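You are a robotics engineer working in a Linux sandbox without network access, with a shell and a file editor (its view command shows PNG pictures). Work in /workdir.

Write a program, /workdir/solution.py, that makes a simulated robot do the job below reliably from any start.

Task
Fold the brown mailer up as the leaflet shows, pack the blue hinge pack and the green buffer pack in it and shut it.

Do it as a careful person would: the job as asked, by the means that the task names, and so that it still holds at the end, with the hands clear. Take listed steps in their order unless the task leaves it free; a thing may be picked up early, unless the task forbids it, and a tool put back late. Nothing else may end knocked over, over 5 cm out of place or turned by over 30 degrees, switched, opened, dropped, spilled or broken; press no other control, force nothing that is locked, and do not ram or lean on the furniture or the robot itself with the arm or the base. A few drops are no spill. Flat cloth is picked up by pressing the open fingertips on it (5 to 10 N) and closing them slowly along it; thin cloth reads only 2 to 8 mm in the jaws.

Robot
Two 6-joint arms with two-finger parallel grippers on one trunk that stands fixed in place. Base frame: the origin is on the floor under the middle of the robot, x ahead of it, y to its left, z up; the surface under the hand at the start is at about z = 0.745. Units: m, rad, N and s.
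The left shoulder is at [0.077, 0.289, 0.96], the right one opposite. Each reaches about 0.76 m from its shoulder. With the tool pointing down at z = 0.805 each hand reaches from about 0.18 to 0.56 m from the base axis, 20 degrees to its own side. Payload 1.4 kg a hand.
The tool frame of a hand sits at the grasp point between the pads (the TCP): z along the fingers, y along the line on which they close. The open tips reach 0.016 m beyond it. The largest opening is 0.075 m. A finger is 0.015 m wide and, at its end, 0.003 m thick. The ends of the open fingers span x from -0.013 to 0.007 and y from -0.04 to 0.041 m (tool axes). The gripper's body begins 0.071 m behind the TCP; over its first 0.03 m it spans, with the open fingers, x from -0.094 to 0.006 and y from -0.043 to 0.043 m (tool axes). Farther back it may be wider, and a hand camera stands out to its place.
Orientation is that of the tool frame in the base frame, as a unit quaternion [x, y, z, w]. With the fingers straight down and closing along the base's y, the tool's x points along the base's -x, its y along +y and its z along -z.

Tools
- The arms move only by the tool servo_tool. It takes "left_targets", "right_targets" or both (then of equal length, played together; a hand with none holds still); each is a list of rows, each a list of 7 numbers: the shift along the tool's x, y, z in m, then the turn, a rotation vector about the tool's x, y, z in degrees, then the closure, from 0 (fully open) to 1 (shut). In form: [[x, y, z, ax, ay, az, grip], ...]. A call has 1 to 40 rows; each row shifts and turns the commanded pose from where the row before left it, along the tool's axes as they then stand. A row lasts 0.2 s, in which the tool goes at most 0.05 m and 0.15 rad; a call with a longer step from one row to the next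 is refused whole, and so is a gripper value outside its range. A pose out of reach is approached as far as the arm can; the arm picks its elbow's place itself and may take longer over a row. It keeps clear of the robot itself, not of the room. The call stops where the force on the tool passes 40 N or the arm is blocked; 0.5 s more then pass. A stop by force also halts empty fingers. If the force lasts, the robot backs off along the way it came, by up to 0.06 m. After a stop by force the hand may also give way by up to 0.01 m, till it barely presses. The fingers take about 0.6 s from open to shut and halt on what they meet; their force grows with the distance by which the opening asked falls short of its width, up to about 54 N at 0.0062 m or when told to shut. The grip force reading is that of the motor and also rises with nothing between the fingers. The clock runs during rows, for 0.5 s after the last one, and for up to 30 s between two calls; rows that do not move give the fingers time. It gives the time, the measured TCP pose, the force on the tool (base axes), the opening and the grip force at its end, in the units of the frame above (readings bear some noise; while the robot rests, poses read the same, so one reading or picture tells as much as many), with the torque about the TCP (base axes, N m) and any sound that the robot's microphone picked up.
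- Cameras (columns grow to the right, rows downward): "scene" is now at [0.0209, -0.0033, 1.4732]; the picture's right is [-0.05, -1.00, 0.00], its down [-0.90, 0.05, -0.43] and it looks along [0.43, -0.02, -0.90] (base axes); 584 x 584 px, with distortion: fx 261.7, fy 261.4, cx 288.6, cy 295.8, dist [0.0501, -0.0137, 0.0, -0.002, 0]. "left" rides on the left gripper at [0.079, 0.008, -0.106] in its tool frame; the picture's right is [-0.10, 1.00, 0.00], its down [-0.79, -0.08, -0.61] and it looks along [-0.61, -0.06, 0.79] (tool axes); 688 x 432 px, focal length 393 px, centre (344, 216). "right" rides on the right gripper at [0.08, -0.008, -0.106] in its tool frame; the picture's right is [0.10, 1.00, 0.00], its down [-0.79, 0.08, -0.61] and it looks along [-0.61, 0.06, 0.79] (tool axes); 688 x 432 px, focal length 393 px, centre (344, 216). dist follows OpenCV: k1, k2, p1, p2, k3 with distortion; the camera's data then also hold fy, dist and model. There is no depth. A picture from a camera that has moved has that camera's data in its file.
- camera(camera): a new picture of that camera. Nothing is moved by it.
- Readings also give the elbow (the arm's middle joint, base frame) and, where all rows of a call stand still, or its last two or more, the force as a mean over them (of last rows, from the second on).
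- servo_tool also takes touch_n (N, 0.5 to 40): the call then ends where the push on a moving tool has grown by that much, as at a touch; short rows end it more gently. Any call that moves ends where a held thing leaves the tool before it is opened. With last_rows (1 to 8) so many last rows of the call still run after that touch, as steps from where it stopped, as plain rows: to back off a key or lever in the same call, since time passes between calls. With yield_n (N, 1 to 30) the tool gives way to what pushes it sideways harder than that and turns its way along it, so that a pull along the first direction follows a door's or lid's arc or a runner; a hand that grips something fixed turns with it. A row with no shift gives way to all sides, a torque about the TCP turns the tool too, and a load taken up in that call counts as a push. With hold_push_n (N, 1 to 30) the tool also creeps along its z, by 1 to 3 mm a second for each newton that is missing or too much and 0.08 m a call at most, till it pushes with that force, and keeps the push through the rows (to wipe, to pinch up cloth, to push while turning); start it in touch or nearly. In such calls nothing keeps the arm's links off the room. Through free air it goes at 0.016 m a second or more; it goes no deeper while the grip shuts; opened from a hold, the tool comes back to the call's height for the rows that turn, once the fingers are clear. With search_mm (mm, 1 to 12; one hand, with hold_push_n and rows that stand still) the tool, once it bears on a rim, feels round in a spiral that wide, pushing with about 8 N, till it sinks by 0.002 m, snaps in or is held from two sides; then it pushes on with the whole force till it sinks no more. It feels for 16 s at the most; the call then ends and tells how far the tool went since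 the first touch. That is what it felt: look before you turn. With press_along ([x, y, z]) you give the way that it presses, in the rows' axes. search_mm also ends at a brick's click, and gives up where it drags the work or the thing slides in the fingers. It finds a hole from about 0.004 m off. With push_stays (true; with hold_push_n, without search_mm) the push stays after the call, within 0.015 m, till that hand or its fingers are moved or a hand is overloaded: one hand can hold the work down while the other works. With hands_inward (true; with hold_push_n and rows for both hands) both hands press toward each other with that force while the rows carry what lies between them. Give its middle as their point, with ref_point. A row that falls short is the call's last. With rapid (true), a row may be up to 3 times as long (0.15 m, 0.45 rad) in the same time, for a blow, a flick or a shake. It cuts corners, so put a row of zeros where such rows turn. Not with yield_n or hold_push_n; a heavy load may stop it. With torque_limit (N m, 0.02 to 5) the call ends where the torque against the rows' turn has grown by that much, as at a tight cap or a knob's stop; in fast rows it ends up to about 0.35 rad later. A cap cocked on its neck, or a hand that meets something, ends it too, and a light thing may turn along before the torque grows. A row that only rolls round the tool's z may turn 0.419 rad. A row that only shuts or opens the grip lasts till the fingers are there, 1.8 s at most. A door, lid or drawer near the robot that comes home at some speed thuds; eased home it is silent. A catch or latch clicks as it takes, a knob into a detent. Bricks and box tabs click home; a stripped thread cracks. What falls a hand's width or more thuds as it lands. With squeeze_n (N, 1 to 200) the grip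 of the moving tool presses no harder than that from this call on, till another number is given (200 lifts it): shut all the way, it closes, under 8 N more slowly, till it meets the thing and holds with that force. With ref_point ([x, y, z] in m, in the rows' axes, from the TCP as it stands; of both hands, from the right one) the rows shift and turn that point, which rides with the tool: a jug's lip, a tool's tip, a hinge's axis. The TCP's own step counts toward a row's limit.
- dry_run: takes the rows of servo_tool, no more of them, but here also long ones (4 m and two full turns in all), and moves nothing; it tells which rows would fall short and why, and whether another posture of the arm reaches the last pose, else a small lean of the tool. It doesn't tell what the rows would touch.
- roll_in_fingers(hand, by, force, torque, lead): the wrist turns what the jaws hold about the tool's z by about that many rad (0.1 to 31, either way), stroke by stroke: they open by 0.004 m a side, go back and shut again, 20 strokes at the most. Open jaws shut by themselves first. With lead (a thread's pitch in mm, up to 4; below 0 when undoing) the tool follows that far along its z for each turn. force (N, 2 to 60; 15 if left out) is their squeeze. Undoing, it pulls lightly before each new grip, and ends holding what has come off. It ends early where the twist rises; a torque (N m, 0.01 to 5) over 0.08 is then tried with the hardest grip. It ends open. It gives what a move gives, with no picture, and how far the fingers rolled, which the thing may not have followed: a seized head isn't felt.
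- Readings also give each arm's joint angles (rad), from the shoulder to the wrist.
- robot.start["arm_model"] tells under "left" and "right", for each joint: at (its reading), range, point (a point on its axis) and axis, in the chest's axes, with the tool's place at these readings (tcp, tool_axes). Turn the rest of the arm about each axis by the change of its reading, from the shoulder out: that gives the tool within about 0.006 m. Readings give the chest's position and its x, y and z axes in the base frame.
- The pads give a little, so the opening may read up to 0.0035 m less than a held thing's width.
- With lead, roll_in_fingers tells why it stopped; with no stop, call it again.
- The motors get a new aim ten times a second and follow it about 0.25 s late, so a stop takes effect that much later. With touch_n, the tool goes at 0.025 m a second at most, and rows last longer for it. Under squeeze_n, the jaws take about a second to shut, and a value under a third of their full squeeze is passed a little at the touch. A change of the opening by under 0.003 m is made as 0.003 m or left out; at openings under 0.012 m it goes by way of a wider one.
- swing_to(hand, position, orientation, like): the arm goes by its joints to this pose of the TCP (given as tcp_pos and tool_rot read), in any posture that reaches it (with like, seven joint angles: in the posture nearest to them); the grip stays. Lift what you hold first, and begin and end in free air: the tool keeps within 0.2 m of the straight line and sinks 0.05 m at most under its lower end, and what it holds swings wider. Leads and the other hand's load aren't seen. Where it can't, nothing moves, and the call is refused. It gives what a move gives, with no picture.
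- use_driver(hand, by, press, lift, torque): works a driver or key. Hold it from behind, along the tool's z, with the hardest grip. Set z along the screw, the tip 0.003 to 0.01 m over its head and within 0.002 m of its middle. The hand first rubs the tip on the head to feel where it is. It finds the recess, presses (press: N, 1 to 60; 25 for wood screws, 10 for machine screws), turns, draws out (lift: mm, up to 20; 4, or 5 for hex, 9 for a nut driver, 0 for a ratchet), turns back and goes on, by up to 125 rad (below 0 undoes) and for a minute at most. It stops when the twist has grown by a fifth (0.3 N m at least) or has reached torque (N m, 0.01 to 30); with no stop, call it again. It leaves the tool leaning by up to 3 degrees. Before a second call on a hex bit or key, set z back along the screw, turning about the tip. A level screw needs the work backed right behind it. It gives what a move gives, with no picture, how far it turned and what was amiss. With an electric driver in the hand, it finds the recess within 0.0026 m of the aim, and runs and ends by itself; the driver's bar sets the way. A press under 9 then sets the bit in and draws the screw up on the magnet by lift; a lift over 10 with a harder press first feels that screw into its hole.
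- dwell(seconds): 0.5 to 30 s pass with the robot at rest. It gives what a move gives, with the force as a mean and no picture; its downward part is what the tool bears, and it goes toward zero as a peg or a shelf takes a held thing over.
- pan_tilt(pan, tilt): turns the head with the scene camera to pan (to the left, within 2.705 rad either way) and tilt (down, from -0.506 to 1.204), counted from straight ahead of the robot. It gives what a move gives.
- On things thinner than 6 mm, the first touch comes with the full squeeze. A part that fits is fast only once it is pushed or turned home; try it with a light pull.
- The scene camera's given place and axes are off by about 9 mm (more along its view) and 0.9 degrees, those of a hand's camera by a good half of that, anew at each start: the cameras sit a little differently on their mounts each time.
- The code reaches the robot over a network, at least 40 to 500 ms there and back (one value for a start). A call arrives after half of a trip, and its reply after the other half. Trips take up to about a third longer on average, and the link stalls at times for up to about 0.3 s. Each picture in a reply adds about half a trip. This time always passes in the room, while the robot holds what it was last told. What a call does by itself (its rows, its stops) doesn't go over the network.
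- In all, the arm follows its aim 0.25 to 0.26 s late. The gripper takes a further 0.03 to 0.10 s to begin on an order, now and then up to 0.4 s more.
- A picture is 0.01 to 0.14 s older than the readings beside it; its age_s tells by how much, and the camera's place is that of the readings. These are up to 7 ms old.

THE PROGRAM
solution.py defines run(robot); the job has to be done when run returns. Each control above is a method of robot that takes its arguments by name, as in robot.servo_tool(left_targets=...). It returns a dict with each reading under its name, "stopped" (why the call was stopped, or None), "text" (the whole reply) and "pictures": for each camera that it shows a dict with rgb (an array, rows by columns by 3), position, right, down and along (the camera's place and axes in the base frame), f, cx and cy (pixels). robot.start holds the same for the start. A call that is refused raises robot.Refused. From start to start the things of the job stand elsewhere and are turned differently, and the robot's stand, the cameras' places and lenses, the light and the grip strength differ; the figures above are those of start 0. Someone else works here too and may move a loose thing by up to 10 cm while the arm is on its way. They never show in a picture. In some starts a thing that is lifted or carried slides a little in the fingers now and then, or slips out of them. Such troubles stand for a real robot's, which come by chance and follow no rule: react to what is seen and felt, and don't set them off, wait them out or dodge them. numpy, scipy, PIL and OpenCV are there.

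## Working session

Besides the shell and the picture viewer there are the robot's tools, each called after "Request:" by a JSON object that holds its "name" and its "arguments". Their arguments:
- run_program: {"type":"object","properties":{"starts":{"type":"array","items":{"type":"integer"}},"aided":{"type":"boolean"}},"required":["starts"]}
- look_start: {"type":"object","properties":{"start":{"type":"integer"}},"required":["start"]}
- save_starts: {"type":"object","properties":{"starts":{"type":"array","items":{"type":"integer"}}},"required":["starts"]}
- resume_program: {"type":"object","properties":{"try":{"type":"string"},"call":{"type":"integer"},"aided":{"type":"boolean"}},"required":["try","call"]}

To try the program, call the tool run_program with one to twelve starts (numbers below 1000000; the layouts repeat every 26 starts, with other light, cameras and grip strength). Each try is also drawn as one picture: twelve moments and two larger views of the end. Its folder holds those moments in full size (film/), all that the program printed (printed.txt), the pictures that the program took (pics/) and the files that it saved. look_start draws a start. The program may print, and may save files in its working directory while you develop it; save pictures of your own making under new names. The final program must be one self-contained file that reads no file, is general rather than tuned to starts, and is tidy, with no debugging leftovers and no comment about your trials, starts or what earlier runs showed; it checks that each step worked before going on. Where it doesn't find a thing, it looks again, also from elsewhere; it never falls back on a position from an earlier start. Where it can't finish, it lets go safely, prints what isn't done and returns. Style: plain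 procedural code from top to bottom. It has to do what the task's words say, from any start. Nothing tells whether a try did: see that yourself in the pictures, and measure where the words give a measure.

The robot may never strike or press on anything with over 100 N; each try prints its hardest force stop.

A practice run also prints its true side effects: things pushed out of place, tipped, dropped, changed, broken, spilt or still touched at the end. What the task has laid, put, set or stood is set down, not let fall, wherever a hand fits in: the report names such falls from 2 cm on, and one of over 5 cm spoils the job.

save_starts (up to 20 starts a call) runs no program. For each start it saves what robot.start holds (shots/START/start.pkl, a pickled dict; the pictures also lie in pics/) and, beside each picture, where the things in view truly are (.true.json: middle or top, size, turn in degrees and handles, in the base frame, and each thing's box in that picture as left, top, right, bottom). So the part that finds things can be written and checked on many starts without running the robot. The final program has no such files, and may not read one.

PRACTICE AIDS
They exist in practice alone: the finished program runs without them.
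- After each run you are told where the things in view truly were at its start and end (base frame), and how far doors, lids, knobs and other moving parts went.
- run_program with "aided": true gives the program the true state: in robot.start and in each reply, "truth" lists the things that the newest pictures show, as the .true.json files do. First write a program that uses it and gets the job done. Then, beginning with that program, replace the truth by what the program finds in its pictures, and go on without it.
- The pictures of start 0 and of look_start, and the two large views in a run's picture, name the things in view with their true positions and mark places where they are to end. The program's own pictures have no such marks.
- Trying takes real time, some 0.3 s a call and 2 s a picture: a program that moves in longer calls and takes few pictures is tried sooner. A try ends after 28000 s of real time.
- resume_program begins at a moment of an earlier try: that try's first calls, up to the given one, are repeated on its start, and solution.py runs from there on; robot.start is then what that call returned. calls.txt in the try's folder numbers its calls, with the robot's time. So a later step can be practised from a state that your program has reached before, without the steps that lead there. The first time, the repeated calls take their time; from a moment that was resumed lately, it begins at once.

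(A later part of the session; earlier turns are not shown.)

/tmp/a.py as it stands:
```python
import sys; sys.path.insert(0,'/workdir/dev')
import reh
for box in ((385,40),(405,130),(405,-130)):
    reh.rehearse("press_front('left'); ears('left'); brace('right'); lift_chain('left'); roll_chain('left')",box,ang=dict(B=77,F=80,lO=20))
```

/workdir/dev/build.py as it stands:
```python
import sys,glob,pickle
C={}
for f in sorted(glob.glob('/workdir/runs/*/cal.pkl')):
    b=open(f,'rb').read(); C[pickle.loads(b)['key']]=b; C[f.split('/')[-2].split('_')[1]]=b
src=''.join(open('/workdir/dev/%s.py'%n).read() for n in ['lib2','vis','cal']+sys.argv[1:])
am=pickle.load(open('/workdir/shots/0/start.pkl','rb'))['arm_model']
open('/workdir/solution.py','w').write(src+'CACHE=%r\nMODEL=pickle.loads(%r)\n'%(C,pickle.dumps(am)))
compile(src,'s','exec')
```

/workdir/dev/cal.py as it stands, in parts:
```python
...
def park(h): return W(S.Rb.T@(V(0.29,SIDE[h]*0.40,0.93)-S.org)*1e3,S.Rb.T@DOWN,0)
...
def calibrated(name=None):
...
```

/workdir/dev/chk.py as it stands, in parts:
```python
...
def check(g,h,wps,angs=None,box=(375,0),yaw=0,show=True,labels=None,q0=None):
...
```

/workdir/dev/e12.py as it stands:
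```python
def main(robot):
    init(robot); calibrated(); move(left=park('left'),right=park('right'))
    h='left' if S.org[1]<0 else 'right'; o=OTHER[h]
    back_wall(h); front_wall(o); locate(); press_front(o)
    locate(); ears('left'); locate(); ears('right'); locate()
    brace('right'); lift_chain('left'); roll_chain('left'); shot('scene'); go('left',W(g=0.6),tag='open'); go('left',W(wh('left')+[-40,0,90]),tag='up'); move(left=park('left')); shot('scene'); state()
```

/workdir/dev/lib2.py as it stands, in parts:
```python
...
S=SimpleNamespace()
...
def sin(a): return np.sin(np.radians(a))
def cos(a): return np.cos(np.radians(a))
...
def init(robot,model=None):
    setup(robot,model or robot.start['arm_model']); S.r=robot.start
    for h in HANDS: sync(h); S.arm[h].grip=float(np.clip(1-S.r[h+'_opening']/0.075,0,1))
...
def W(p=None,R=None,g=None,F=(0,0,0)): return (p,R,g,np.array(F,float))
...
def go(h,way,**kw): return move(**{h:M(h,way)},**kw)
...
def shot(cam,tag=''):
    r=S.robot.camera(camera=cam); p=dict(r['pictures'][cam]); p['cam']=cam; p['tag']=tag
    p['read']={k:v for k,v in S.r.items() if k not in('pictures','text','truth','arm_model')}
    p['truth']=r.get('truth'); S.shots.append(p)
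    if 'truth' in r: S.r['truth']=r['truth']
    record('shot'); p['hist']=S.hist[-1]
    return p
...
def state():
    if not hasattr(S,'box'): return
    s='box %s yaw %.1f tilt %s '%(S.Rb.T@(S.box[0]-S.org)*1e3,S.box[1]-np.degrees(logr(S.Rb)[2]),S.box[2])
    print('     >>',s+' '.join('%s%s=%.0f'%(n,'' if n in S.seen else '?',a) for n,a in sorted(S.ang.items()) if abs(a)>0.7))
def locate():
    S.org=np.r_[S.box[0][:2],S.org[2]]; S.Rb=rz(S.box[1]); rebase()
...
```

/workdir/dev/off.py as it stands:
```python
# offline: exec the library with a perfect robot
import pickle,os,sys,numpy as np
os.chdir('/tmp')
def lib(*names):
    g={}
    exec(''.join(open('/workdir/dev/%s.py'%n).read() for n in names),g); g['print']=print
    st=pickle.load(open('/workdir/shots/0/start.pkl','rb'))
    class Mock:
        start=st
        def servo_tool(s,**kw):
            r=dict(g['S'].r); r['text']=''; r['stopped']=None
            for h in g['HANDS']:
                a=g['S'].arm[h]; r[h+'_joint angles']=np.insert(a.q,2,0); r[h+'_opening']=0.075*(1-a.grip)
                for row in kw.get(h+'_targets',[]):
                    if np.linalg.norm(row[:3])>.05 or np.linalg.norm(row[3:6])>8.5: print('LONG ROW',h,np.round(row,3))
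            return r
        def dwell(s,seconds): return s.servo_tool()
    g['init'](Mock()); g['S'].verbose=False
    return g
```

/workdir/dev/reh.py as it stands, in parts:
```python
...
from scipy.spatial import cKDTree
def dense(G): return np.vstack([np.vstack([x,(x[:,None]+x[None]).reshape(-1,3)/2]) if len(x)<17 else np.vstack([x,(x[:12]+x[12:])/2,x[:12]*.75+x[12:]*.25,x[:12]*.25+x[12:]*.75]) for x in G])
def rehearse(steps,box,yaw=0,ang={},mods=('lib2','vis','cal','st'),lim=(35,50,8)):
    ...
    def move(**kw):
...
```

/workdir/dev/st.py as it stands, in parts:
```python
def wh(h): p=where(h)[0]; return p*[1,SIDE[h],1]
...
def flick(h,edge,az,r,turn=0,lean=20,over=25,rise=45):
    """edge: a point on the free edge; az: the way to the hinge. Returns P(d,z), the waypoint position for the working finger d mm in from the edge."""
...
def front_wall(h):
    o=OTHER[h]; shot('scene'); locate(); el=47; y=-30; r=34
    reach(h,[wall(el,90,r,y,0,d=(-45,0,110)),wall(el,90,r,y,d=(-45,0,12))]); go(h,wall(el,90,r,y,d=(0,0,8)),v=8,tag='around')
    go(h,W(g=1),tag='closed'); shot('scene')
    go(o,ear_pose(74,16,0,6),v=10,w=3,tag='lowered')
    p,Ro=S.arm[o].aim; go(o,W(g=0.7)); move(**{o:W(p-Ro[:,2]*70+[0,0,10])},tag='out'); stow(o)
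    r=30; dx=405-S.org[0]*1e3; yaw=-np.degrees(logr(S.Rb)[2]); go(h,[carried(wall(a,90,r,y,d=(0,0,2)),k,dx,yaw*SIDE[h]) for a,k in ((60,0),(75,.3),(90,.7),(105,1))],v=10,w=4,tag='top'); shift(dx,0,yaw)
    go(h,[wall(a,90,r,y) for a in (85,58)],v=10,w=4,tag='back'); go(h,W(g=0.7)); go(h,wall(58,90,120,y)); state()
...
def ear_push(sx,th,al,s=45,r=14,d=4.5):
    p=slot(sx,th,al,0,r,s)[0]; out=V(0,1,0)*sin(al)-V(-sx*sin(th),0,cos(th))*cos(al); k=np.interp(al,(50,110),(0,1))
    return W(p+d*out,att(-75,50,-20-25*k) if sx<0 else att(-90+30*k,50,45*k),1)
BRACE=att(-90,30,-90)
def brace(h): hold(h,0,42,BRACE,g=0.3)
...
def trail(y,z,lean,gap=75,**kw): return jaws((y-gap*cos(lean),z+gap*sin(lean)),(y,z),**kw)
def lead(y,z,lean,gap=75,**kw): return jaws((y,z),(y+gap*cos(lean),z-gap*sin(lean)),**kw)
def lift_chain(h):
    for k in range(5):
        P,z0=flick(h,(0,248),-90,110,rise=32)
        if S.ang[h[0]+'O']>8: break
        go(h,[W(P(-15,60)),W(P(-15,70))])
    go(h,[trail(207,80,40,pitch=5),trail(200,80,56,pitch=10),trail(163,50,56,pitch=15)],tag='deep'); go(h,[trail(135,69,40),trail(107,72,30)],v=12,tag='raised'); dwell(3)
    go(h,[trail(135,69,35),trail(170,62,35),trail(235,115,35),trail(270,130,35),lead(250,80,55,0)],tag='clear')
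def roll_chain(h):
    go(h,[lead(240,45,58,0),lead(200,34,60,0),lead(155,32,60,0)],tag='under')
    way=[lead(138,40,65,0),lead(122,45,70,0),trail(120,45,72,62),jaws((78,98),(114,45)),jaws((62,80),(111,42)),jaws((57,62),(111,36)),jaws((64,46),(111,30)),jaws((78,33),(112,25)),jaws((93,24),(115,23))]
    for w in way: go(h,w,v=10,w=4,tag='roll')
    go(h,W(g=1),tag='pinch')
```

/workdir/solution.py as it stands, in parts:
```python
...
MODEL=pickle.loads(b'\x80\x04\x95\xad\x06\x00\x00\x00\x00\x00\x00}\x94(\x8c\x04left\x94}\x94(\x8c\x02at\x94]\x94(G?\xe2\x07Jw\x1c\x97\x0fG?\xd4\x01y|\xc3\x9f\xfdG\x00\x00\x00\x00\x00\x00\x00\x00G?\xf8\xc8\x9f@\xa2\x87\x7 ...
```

```bash
cd /workdir/dev; sed -i 's/np.vstack(\[x,(x\[:12\]+x\[12:\])\/2,x\[:12\]\*.75+x\[12:\]\*.25,x\[:12\]\*.25+x\[12:\]\*.75\])/np.vstack([x[:13]*t+x[13:]*(1-t) for t in np.linspace(0,1,9)])/' reh.py; python3 /tmp/a.py
```

```text
(385, 40) reach  left [-130.  -40.   45.] plate 18 hands 116 table 108 ik 0 0
(385, 40) press_front pressed left [-28. -40.  33.] plate 23 hands 76 table 85 ik 0 0
(385, 40) reach  left [-93. 156.  15.] plate 10 hands 168 table 35 ik 0 0
(385, 40) ear ear left [-35.  76.  25.] plate 20 hands 74 table 28 ik 0 0
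LONG ROW left [-0.  -0.  -0.1  0.6 -0.3  0.   0. ]
(385, 40) lift_chain raised left [-6. 75. 91.] plate 78 hands 35 table 96 ik 0 0
(405, 130) reach  left [ 93. 156.  14.] plate 146 hands 177 table 33 ik 1 8
LONG ROW left [-0.  -0.  -0.1  0.4 -0.3 -0.   0. ]
(405, 130) lift_chain raised left [-6. 75. 91.] plate 96 hands 35 table 96 ik 0 0
(405, -130) press_front pressed left [-28. -40.  33.] plate 43 hands 89 table 85 ik 4 6
(405, -130) press_front  left [-100.  -40.  120.] plate 86 hands 77 table 101 ik 4 5
(405, -130) reach  left [-93. 156.  15.] plate 30 hands 168 table 35 ik 0 0
LONG ROW left [-0.  -0.  -0.1  2.2 -1.2  0.5  0. ]
(405, -130) lift_chain raised left [-6. 75. 91.] plate 96 hands 35 table 96 ik 0 0
```

```bash
cd /workdir; sed -i 's/att(-75,50,-20-25\*k)/att(-85+10*k,50,-20-25*k)/; s/trail(135,69,40),trail(107,72,30)/trail(135,69,40),trail(107,72,30,58)/; s/dx=405-S.org/dx=408-S.org/' dev/st.py; python3 dev/build.py st e12
```

```text
(no output)
```

Request:
{"name": "run_program", "arguments": {"starts": [2], "aided": true}}

```text
start 2: the program ran to its end; ended at 305 s after 107 calls; force stops 0; side effects: spares mailer is still touched; picture: runs/032_start2/film.png
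truly, at the start (base frame, m): brown mailer middle [0.375, -0.025, 0.746], turned -90.0 degrees; blue hinge pack middle [0.44, 0.312, 0.755], turned 83.0 degrees; brown mailer inside top [0.379, -0.025, 0.748], turned -90.0 degrees; green buffer pack middle [0.389, -0.379, 0.754], turned -79.0 degrees; brown mailer left front ear middle [0.276, 0.11, 0.746], turned to -0.0 degrees (shut 90.0, open 0.0); brown mailer right front ear middle [0.276, -0.16, 0.746], turned to -0.0 degrees (shut 90.0, open 0.0); brown mailer front wall middle [0.275, -0.025, 0.746], turned to 0.0 degrees (shut 90.0, open 0.0); brown mailer left outer wall middle [0.375, 0.117, 0.746], turned to 0.0 degrees (shut 90.0, open 0.0); brown mailer right outer wall middle [0.375, -0.167, 0.746], turned to 0.0 degrees (shut 90.0, open 0.0); brown mailer right wall top middle [0.375, -0.205, 0.746], turned to 0.0 degrees (shut 90.0, open 0.0); brown mailer left wall top middle [0.375, 0.155, 0.746], turned to 0.0 degrees (shut 90.0, open 0.0); brown mailer right inner wall middle [0.375, -0.242, 0.746], turned to 0.0 degrees (shut 90.0, open 0.0); brown mailer left inner wall middle [0.375, 0.192, 0.746], turned to 0.0 degrees (shut 90.0, open 0.0); brown mailer right back ear middle [0.474, -0.16, 0.746], turned to 0.0 degrees (shut 90.0, open 0.0); brown mailer left back ear middle [0.474, 0.11, 0.746], turned to 0.0 degrees (shut 90.0, open 0.0); brown mailer back wall middle [0.476, -0.025, 0.746], turned to -0.0 degrees (shut 90.0, open 0.0)
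truly, at the end (base frame, m): brown mailer middle [0.404, -0.031, 0.746], turned -91.0 degrees; blue hinge pack middle [0.439, 0.317, 0.755], turned 82.0 degrees; brown mailer inside top [0.408, -0.031, 0.748], turned -91.0 degrees; green buffer pack middle [0.389, -0.379, 0.754], turned -79.0 degrees; brown mailer right back ear middle [0.45, -0.144, 0.786], turned to 74.4 degrees (shut 90.0, open 0.0); brown mailer right front ear middle [0.353, -0.144, 0.787], turned to 71.5 degrees (shut 90.0, open 0.0); brown mailer right outer wall middle [0.403, -0.173, 0.746], turned to 0.0 degrees (shut 90.0, open 0.0); brown mailer back wall middle [0.48, -0.032, 0.779], turned to 74.3 degrees (shut 90.0, open 0.0); brown mailer front wall middle [0.327, -0.03, 0.778], turned to 70.7 degrees (shut 90.0, open 0.0); brown mailer right wall top middle [0.402, -0.21, 0.747], turned to 0.3 degrees (shut 90.0, open 0.0); brown mailer lid middle [0.507, -0.032, 0.874], turned to -0.1 degrees (shut 90.0, open 0.0); brown mailer right inner wall middle [0.402, -0.247, 0.747], turned to 0.2 degrees (shut 90.0, open 0.0); brown mailer right lid wing middle [0.506, -0.155, 0.876], turned to 0.0 degrees (shut 90.0, open 0.0); brown mailer left back ear middle [0.453, 0.082, 0.786], turned to 73.3 degrees (shut 90.0, open 0.0); brown mailer left front ear middle [0.354, 0.088, 0.786], turned to 63.8 degrees (shut 90.0, open 0.0); brown mailer left outer wall middle [0.406, 0.112, 0.748], turned to 2.4 degrees (shut 90.0, open 0.0)
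truly, parts that move: brown mailer left front ear turns from 90 (shut) to 0 (open) degrees: -0 at the start, -2.8 to 123.3 on the way, 63.8 at the end; brown mailer right front ear turns from 90 (shut) to 0 (open) degrees: -0 at the start, -2.8 to 126.8 on the way, 71.5 at the end; brown mailer front wall turns from 90 (shut) to 0 (open) degrees: 0 at the start, 0 to 136.6 on the way, 70.7 at the end; brown mailer left outer wall turns from 90 (shut) to 0 (open) degrees: 0 at the start, -0.1 to 13.6 on the way, 2.4 at the end; brown mailer right outer wall turns from 90 (shut) to 0 (open) degrees: 0 at the start, 0 to 1 on the way, 0 at the end; brown mailer right wall top turns from 90 (shut) to 0 (open) degrees: 0 at the start, 0 to 0.3 on the way, 0.3 at the end; brown mailer left wall top turns from 90 (shut) to 0 (open) degrees: 0 at the start, -0.8 to 13.7 on the way, -0.8 at the end; brown mailer right inner wall turns from 90 (shut) to 0 (open) degrees: 0 at the start, 0 to 0.3 on the way, 0.2 at the end
```

```bash
cd /workdir; dev/l.sh '#33'
```

```text
== /workdir/runs/032_start2
#33 top t=110 r at [-70 35 38] err [10 1 5] 3 F [-2 -4 1] op 2 | B=78 F=100 box=-7 2 2 -3 2 lO=0
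#34 back t=113 r at [-81 32 30] err [2 2 4] 1 F [1 1 0] op 2 | F=57 box=5 2 0 -0 0 | F=49
#40 pressed t=128 r at [-40 40 34] err [-13 0 1] 2 F [-8 -2 5] op 0 | F=136 box=0 0 0 0 0 | lfe=-3 rfe=-3 | F=81 lfe=-1 rfe=-1
#50 ear t=167 l at [-33 81 24] err [2 4 -1] 1 F [1 1 -1] op 0 | F=76 lfe=123
#53 free t=175 l at [-27 198 125] err [2 0 2] 1 F [1 -1 -0] op 0 | lfe=70
#55 ear t=182 l at [34 78 26] err [-2 2 -0] 1 F [-1 2 1] op 0 | B=75 lbe=130
#58 free t=190 l at [34 197 126] err [1 0 2] 0 F [2 1 -1] op 0 | lbe=73
#66 ear t=216 r at [-34 -80 27] err [3 -3 -0] 1 F [3 -1 -1] op 0 | rfe=126
#69 free t=223 r at [-32 -199 126] err [0 -1 0] 1 F [0 0 -0] op 0 | rfe=72
#71 ear t=231 r at [36 -76 26] err [-2 1 -2] 0 F [-3 0 1] op 0 | rbe=131
#74 free t=239 r at [31 -199 123] err [-1 0 -1] 0 F [0 0 -2] op 0 | rbe=74
flick left (0 248) z0 -0.2 err [-0.5 19.8 1.7] | lI=13 lO=14 lT=14
#87 deep t=271 l at [-6 143 81] err [0 1 -0] 1 F [2 0 0] op 74 | lI=0 lO=2 lT=-1
#88 raised t=273 l at [-5 84 87] err [1 2 1] 0 F [-2 2 0] op 58
#90 clear t=281 l at [-9 252 78] err [-3 2 -2] 1 F [0 0 -0] op 0
#91 under t=283 l at [-6 155 32] err [0 0 0] 0 F [-1 1 -1] op 0
#92 roll t=284 l at [-6 138 42] err [0 0 2] 0 F [-2 2 0] op 0
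#93 roll t=285 l at [-6 122 46] err [0 0 1] 0 F [0 1 -0] op 0
#94 roll t=289 l at [-8 112 74] err [-2 1 0] 1 F [0 0 1] op 62
#95 roll t=291 l at [-4 96 75] err [2 0 4] 1 F [0 1 -2] op 65
#96 roll t=292 l at [-5 87 65] err [1 0 4] 1 F [0 0 -1] op 62
#97 roll t=294 l at [-4 85 51] err [2 1 2] 1 F [-1 1 1] op 59
#98 roll t=295 l at [-1 88 42] err [5 0 4] 1 F [-1 1 1] op 49
#99 roll t=296 l at [-1 95 34] err [5 0 5] 1 F [-1 1 1] op 35 | F=74 lfe=68
#100 roll t=297 l at [-1 105 28] err [5 1 5] 1 F [0 2 1] op 22
#101 pinch t=298 l at [-2 106 28] err [4 2 4] 1 F [-1 1 1] op 0
#103 open t=299 l at [-2 106 28] err [4 2 4] 1 F [0 1 -0] op 30 | lfe=66
#104 up t=300 l at [-42 106 121] err [0 0 3] 0 F [-2 2 -1] op 30 | F=71 lfe=64
```

```bash
cd /workdir/dev; python3 - <<'E'
s=open('st.py').read()
a=s.index("def lift_chain"); b=s.index("def roll_chain")
s=s[:a]+'''def along(y,z,lean,gap,pitch): return trail(y+gap/2*cos(lean),z-gap/2*sin(lean),lean,gap,pitch=pitch,x=0)
def lift_chain(h):
    for k in range(5):
        P,z0=flick(h,(0,248),-90,110,rise=32)
        go(h,[trail(190,80,20,pitch=5),trail(160,98,25,pitch=15),trail(135,105,30,pitch=20)],tag='bent'); dwell(2)
        go(h,[trail(190,112,30,pitch=15),trail(275,112,35,pitch=10),along(255,92,45,60,10),along(205,50,48,60,10)],tag='around'); go(h,W(g=1),tag='pinch')
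        if S.r[h+'_opening']>0.001: break
        go(h,[W(g=0.3),along(255,92,45,60,10)])
    go(h,[along(108+105*cos(a),1.5+105*sin(a),l,0,p) for a,l,p in ((35,42,10),(50,30,10),(70,14,10),(93,-6,10))],v=14,tag='raised'); dwell(5)
    go(h,[along(108+105*cos(a),1.5+105*sin(a),l,0,10) for a,l in ((75,10),(55,28))],v=14); go(h,W(g=0.5))
    go(h,[along(205,145,28,37,10),lead(250,125,45,0),lead(250,70,55,0)],tag='clear')
'''+s[b:]
open('st.py','w').write(s)
open('e13.py','w').write('''def main(robot):
    init(robot,MODEL); calibrated('start2'); shot('scene'); locate(); state()
    brace('right'); lift_chain('left'); roll_chain('left'); shot('scene'); go('left',W(g=0.6),tag='open'); go('left',W(wh('left')+[-40,0,90]),tag='up'); move(left=park('left')); shot('scene'); state()
''')
E
cat > /tmp/a.py <<'E'
import sys; sys.path.insert(0,'/workdir/dev')
import off,chk,numpy as np
g=off.lib('lib2','vis','cal','st'); globals().update({k:v for k,v in g.items() if not k.startswith('__')})
for th in (75,89):
  chk.check(g,'left',[trail(160,98,25,pitch=15),trail(135,105,30,pitch=20)]+[along(108+105*cos(a),1.5+105*sin(a),l,0,p) for a,l,p in ((50,30,10),(70,14,10),(93,-6,10),(70,14,20),(93,-6,25))],[{'B':th}]*7,box=(408,0))
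E
python3 /tmp/a.py; cd ..; grep -n camera runs/032_start2/calls.txt
```

```text
0 [ -6. 126. 114.] err 0 0 q [ 16.  17. 114.  27.  71.  23.] z fing 95 body 166 plate 111 {}
1 [ -6. 103. 124.] err 0 0 q [ 18.  13. 120.  17.  70.  29.] z fing 102 body 167 plate 102 {}
2 [  0. 175.  82.] err 0 0 q [ 19.  27. 102.  41.  93.  19.] z fing 81 body 163 plate 128 {'lW': '5f3'}
3 [  0. 144. 100.] err 0 0 q [23. 28. 96. 47. 94. 23.] z fing 99 body 181 plate 128 {}
4 [  0. 103. 106.] err 0 0 q [29. 31. 89. 51. 95. 28.] z fing 105 body 187 plate 128 {'Lid': '12f3', 'Tuck': '5f3'}
5 [  0. 144. 100.] err 0 0 q [ 26.  20. 109.  33.  98.  24.] z fing 98 body 176 plate 108 {}
6 [  0. 103. 106.] err 0 0 q [ 32.  20. 108.  30. 103.  30.] z fing 104 body 171 plate 99 {}
0 [ -6. 126. 114.] err 0 0 q [ 16.  17. 114.  27.  71.  23.] z fing 95 body 166 plate 111 {'Tuck': '9f4'}
1 [ -6. 103. 124.] err 0 0 q [ 18.  13. 120.  17.  70.  29.] z fing 102 body 167 plate 102 {'Tuck': '3f3'}
2 [  0. 175.  82.] err 0 0 q [ 19.  27. 102.  41.  93.  19.] z fing 81 body 163 plate 128 {'lW': '-8f4'}
3 [  0. 144. 100.] err 0 0 q [23. 28. 96. 47. 94. 23.] z fing 99 body 181 plate 128 {'Lid': '0rail', 'Tuck': '4rail', 'lW': '-5f4'}
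4 [  0. 103. 106.] err 0 0 q [29. 31. 89. 51. 95. 28.] z fing 105 body 187 plate 128 {'Lid': '-10f4', 'Tuck': '-8rail', 'lW': '-7f4'}
5 [  0. 144. 100.] err 0 0 q [ 26.  20. 109.  33.  98.  24.] z fing 98 body 176 plate 108 {'Tuck': '7rail', 'lW': '7f4'}
6 [  0. 103. 106.] err 0 0 q [ 32.  20. 108.  30. 103.  30.] z fing 104 body 171 plate 99 {'Lid': '11f4', 'Tuck': '1f3'}
25:25 88.9 s camera
29:29 97.9 s camera
47:47 151.6 s camera
63:63 200.3 s camera
79:79 248.8 s camera
103:103 297.9 s camera
107:107 304.4 s camera
```

```bash
cd /workdir; ls; ls dev; cat dev/lib2.py
```

```text
dev
pics
runs
shots
solution.py
start0
build.py
cal.py
cal0.py
cal1.py
cal2.py
cal3.py
chk.py
e1.py
e10.py
e11.py
e12.py
e13.py
e2.py
e3.py
e4.py
e5.py
e6.py
e7.py
e8.py
e9.py
fit0.py
hist.py
kin.py
l.sh
lib0.py
lib1.py
lib2.py
logs.sh
mont.py
off.py
plan.py
rect.py
reh.py
show.sh
st.py
vis.py
viz.py
import numpy as np, cv2, pickle
from types import SimpleNamespace
from scipy.spatial.transform import Rotation as Rot
np.set_printoptions(precision=1,suppress=True,linewidth=200)
QMID=np.array([0.7,0.9,1.5,0.8,1.5,0.3]); LAG=np.radians([0.36,0.75,0.48,0.35,0.37,0.33]); SAG=np.radians([0,0.1,0.03,0,0,0]); PLAY=np.radians([0.15,0,0,0,0,0])
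KQ=np.array([80,80,80,10,10,10.])
HANDS=('left','right'); SIDE={'left':1,'right':-1}; OTHER={'left':'right','right':'left'}; IDX=[0,1,3,4,5,6]; TIP=0.016
S=SimpleNamespace()
def rotv(v): return cv2.Rodrigues(np.asarray(v,float))[0]
def logr(R): return Rot.from_matrix(R).as_rotvec()
def rx(a): return rotv([np.radians(a),0,0])
def ry(a): return rotv([0,np.radians(a),0])
def rz(a): return rotv([0,0,np.radians(a)])
def sin(a): return np.sin(np.radians(a))
def cos(a): return np.cos(np.radians(a))
def V(*a): return np.array(a,float)
DOWN=np.diag([-1.,1,-1])
def att(az,lean,turn=0):
    """Tool turned by `turn` about the vertical, then leant so that it points towards azimuth az."""
    return rz(az)@ry(-lean)@rz(turn-az)@DOWN
MIR=np.diag([1.,-1,1])
def fk(h,q,pts=False):
    m=S.arm[h]; R=np.eye(3); t=S.chest.copy(); P=[];A=[]
    for a,p,d in zip(m.axis,m.point,q-m.at):
        P.append(R@p+t);A.append(R@a); r=rotv(a*d); t=R@(p-r@p)+t; R=R@r
    Rt=R@m.R; pos=R@m.tcp+t+TIP*Rt[:,2]; A=np.array(A)
    if pts: return np.array(P),A
    return pos,Rt,np.vstack([np.cross(A,pos-np.array(P)).T,A.T])
def ik(h,p,R,q,o=0):
    L=S.arm[h].lim+np.c_[o*np.ones(6)]; q=np.clip(q,L[:,0],L[:,1])
    for it in range(40):
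        pp,RR,J=fk(h,q); e=np.r_[p-pp,0.04*logr(R@RR.T)]; J[3:]*=0.04
        for _ in range(3):
            d=np.linalg.solve(J.T@J+2e-5*np.eye(6),J.T@e); J[:,((q<=L[:,0])&(d<0))|((q>=L[:,1])&(d>0))]=0
        q=np.clip(q+d*min(1,0.2/(np.abs(d).max()+1e-12)),L[:,0],L[:,1])
        if np.abs(d).max()<1e-4: break
    return q,(np.linalg.norm(e[:3])*1e3,np.degrees(np.linalg.norm(e[3:]))/0.04)
def setup(robot,model,chest=(0,0,0.96)):
    S.robot=robot; S.chest=np.array(chest,float); S.arm={}
    for h in HANDS:
        m=model[h]; ax=np.array(m['axis'])[IDX]
        S.arm[h]=SimpleNamespace(axis=ax/np.linalg.norm(ax,axis=1)[:,None],point=np.array(m['point'])[IDX],at=np.array(m['at'])[IDX],
            tcp=np.array(m['tcp']),R=Rot.from_matrix(np.array(m['tool_axes']).T).as_matrix(),lim=np.array(m['range'])[IDX]+[0.03,-0.03],off=np.zeros(6),slope=np.zeros(6),way=np.zeros(6),dz=0)
    S.org=np.zeros(3); S.Rb=np.eye(3); S.shots=[]; S.verbose=True; S.hist=[]; S.ang={}
def joints(h): return np.array(S.r[h+'_joint angles'])[IDX]
def sync(h):
    a=S.arm[h]; a.q=joints(h); a.qc=a.q.copy(); a.cmd=fk(h,a.q)[:2]; a.way*=0; a.aim=where(h); a.F=np.zeros(3)
def init(robot,model=None):
    setup(robot,model or robot.start['arm_model']); S.r=robot.start
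    for h in HANDS: sync(h); S.arm[h].grip=float(np.clip(1-S.r[h+'_opening']/0.075,0,1))
def tip_of(h,q):
    a=S.arm[h]; p,R,_=fk(h,q+a.off+a.slope*(q-QMID)); return S.Rb.T@(p-S.org)*1e3-[0,0,a.dz],S.Rb.T@R
def where(h): return tip_of(h,joints(h)-PLAY*S.arm[h].way)
def rebase():
    for h in HANDS: S.arm[h].aim=tip_of(h,S.arm[h].q)
def solve(h,p,R,q):
    a=S.arm[h]
    o=a.off+a.slope*(q-QMID); q,e=ik(h,S.org+S.Rb@(p+[0,0,a.dz])*1e-3,S.Rb@R,q+o,o); return q-a.off-a.slope*(q-o-QMID),e
def W(p=None,R=None,g=None,F=(0,0,0)): return (p,R,g,np.array(F,float))
def M(h,w):
    """A waypoint written for the left hand, mirrored for the right."""
    if h=='left': return w
    if isinstance(w,list): return [M(h,x) for x in w]
    p,R,g,F=w
    return (None if p is None else MIR@np.array(p,float),None if R is None else MIR@R@MIR,g,MIR@F)
def go(h,way,**kw): return move(**{h:M(h,way)},**kw)
def move(v=22,w=5,tag='',**kw):
    way={h:kw.pop(h) for h in HANDS if h in kw}
    way={h:(x if isinstance(x,list) else [x]) for h,x in way.items()}
    rows={h:[] for h in way}
    for k in range(max(len(x) for x in way.values())):
        tg={}
        for h in way:
            a=S.arm[h]; t=way[h][min(k,len(way[h])-1)]
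            tg[h]=(a.aim[0] if t[0] is None else np.array(t[0],float),a.aim[1] if t[1] is None else t[1],a.grip if t[2] is None else t[2],t[3])
        n=max(1,*[int(np.ceil(max(np.linalg.norm(tg[h][0]-S.arm[h].aim[0])/v,np.linalg.norm(tg[h][3]-S.arm[h].F)/(v*0.6 if v>25 else 4),np.degrees(np.linalg.norm(logr(S.arm[h].aim[1].T@tg[h][1])))/w))) for h in way])
        for h in way:
            a=S.arm[h]; p0,R0=a.aim; dr=logr(R0.T@tg[h][1])
            for i in range(1,n+1):
                p=p0+(tg[h][0]-p0)*i/n; F=a.F+(tg[h][3]-a.F)*i/n; g=a.grip+(tg[h][2]-a.grip)*i/n
                a.q,e=solve(h,p,R0@rotv(dr*i/n),a.q)
                if (e[0]>2 or e[1]>2) and i==n: print('  IK short',tag,h,k,p,np.array(e),np.degrees(a.q))
                qc=a.q+fk(h,a.q)[2][:3].T@(S.Rb@F)/KQ
                a.way=np.clip(a.way+(qc-a.qc)/np.radians(0.15),-1,1); a.qc=qc
                p,R,_=fk(h,qc+LAG*a.way-SAG); cp,cR=a.cmd
                rows[h].append([float(x) for x in np.r_[cR.T@(p-TIP*R[:,2]-cp+TIP*cR[:,2]),np.degrees(logr(cR.T@R)),np.clip(g,0,1)]]); a.cmd=(p,R)
            a.aim=tg[h][:2]; a.grip=tg[h][2]; a.F=tg[h][3]
    N=len(next(iter(rows.values())))
    for i in range(0,N,40):
        S.r=S.robot.servo_tool(**{h+'_targets':rows[h][i:i+40] for h in rows},**kw)
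        extra=[l for l in S.r['text'].split('\n') if l.split(':')[0] not in S.r or 'sound' in l]
        extra=[l for l in extra if l and not l.startswith(('left joints','right joints'))]
        if extra: print('  TEXT',extra)
        if S.r['stopped']:
            print('  STOP',S.r['stopped'])
            for h in way: sync(h)
            break
    record(tag)
    if S.verbose or tag:
        for h in way:
            p,R=where(h); a=S.arm[h]
            print('#%d %s t=%.0f %s at'%(len(S.hist)-1,tag,S.r['time_s'],h[0]),p,'err',p-a.aim[0],'%.1f'%np.degrees(np.linalg.norm(logr(R@a.aim[1].T))),'F',S.r[h+'_ft_force'],'op %.1f'%(S.r[h+'_opening']*1e3))
        state()
    return S.r
def dwell(s):
    S.r=S.robot.dwell(seconds=s); record('dwell')
# ---- development aids
def record(tag):
    T=truth() if 'truth' in S.r else {}
    for n in T:
        if 'now' in T[n]: S.ang[ABBR.get(n,n)]=T[n]['now']
    S.seen=[ABBR.get(n,n) for n in T]
    if 'brown mailer' in T:
        S.box=S.raw=(np.array(T['brown mailer']['centre']),T['brown mailer']['yaw']+90,T['brown mailer']['tilt'])
        if hasattr(S,'true0'): b=S.blank; S.box=(S.raw[0]-S.true0[0]+V(b['x'],b['y'],b['z'])/1e3,S.raw[1]-S.true0[1]+b['yaw'],S.raw[2])
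    S.hist.append(dict(tag=tag,aim={h:S.arm[h].aim[0] for h in HANDS},F={h:S.r[h+'_ft_force'] for h in HANDS},ang=dict(S.ang),box=getattr(S,'box',None),org=S.org.copy(),Rb=S.Rb.copy(),hand={h:(where(h),S.r[h+'_opening']*1e3,fk(h,joints(h)+S.arm[h].off,True)) for h in HANDS}))
def shot(cam,tag=''):
    r=S.robot.camera(camera=cam); p=dict(r['pictures'][cam]); p['cam']=cam; p['tag']=tag
    p['read']={k:v for k,v in S.r.items() if k not in('pictures','text','truth','arm_model')}
    p['truth']=r.get('truth'); S.shots.append(p)
    if 'truth' in r: S.r['truth']=r['truth']
    record('shot'); p['hist']=S.hist[-1]
    return p
def save(): pickle.dump(dict(shots=S.shots,start=dict(S.robot.start),hist=S.hist),open('shots.pkl','wb'))
def truth(r=None):
    t=(r or S.r)['truth']
    return {x['name'].replace('brown mailer ',''):x for x in (t['things'] if isinstance(t,dict) else t)}
ABBR={'front wall':'F','back wall':'B','lid':'Lid','tuck flap':'Tuck','left front ear':'lfe','right front ear':'rfe','left back ear':'lbe','right back ear':'rbe','left outer wall':'lO','left wall top':'lT','left inner wall':'lI','right outer wall':'rO','right wall top':'rT','right inner wall':'rI','left lid wing':'lW','right lid wing':'rW'}
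def state():
    if not hasattr(S,'box'): return
    s='box %s yaw %.1f tilt %s '%(S.Rb.T@(S.box[0]-S.org)*1e3,S.box[1]-np.degrees(logr(S.Rb)[2]),S.box[2])
    print('     >>',s+' '.join('%s%s=%.0f'%(n,'' if n in S.seen else '?',a) for n,a in sorted(S.ang.items()) if abs(a)>0.7))
def locate():
    S.org=np.r_[S.box[0][:2],S.org[2]]; S.Rb=rz(S.box[1]); rebase()
def cal2():
    S.arm['left'].off=np.radians([-0.1, -0.32, 0.73, -0.54, 0.84, 3.7]); S.arm['left'].slope=np.radians([-0.16, -0.53, -0.61, -0.84, -0.1, -0.03])
    S.arm['right'].off=np.radians([0.8, -2.13, 2.9, -3.06, 0.67, 1.95]); S.arm['right'].slope=np.radians([0.76, -0.48, -1.38, -1.31, -0.11, -0.1]); S.arm['right'].dz=3
    S.org=np.array([0.375,-0.025,0.745]); rebase()
_log=open('log.txt','w')
def print(*a):
    _log.write(' '.join(str(x) for x in a)+'\n'); _log.flush()
def run(robot):
    try: main(robot)
    finally: save()
```

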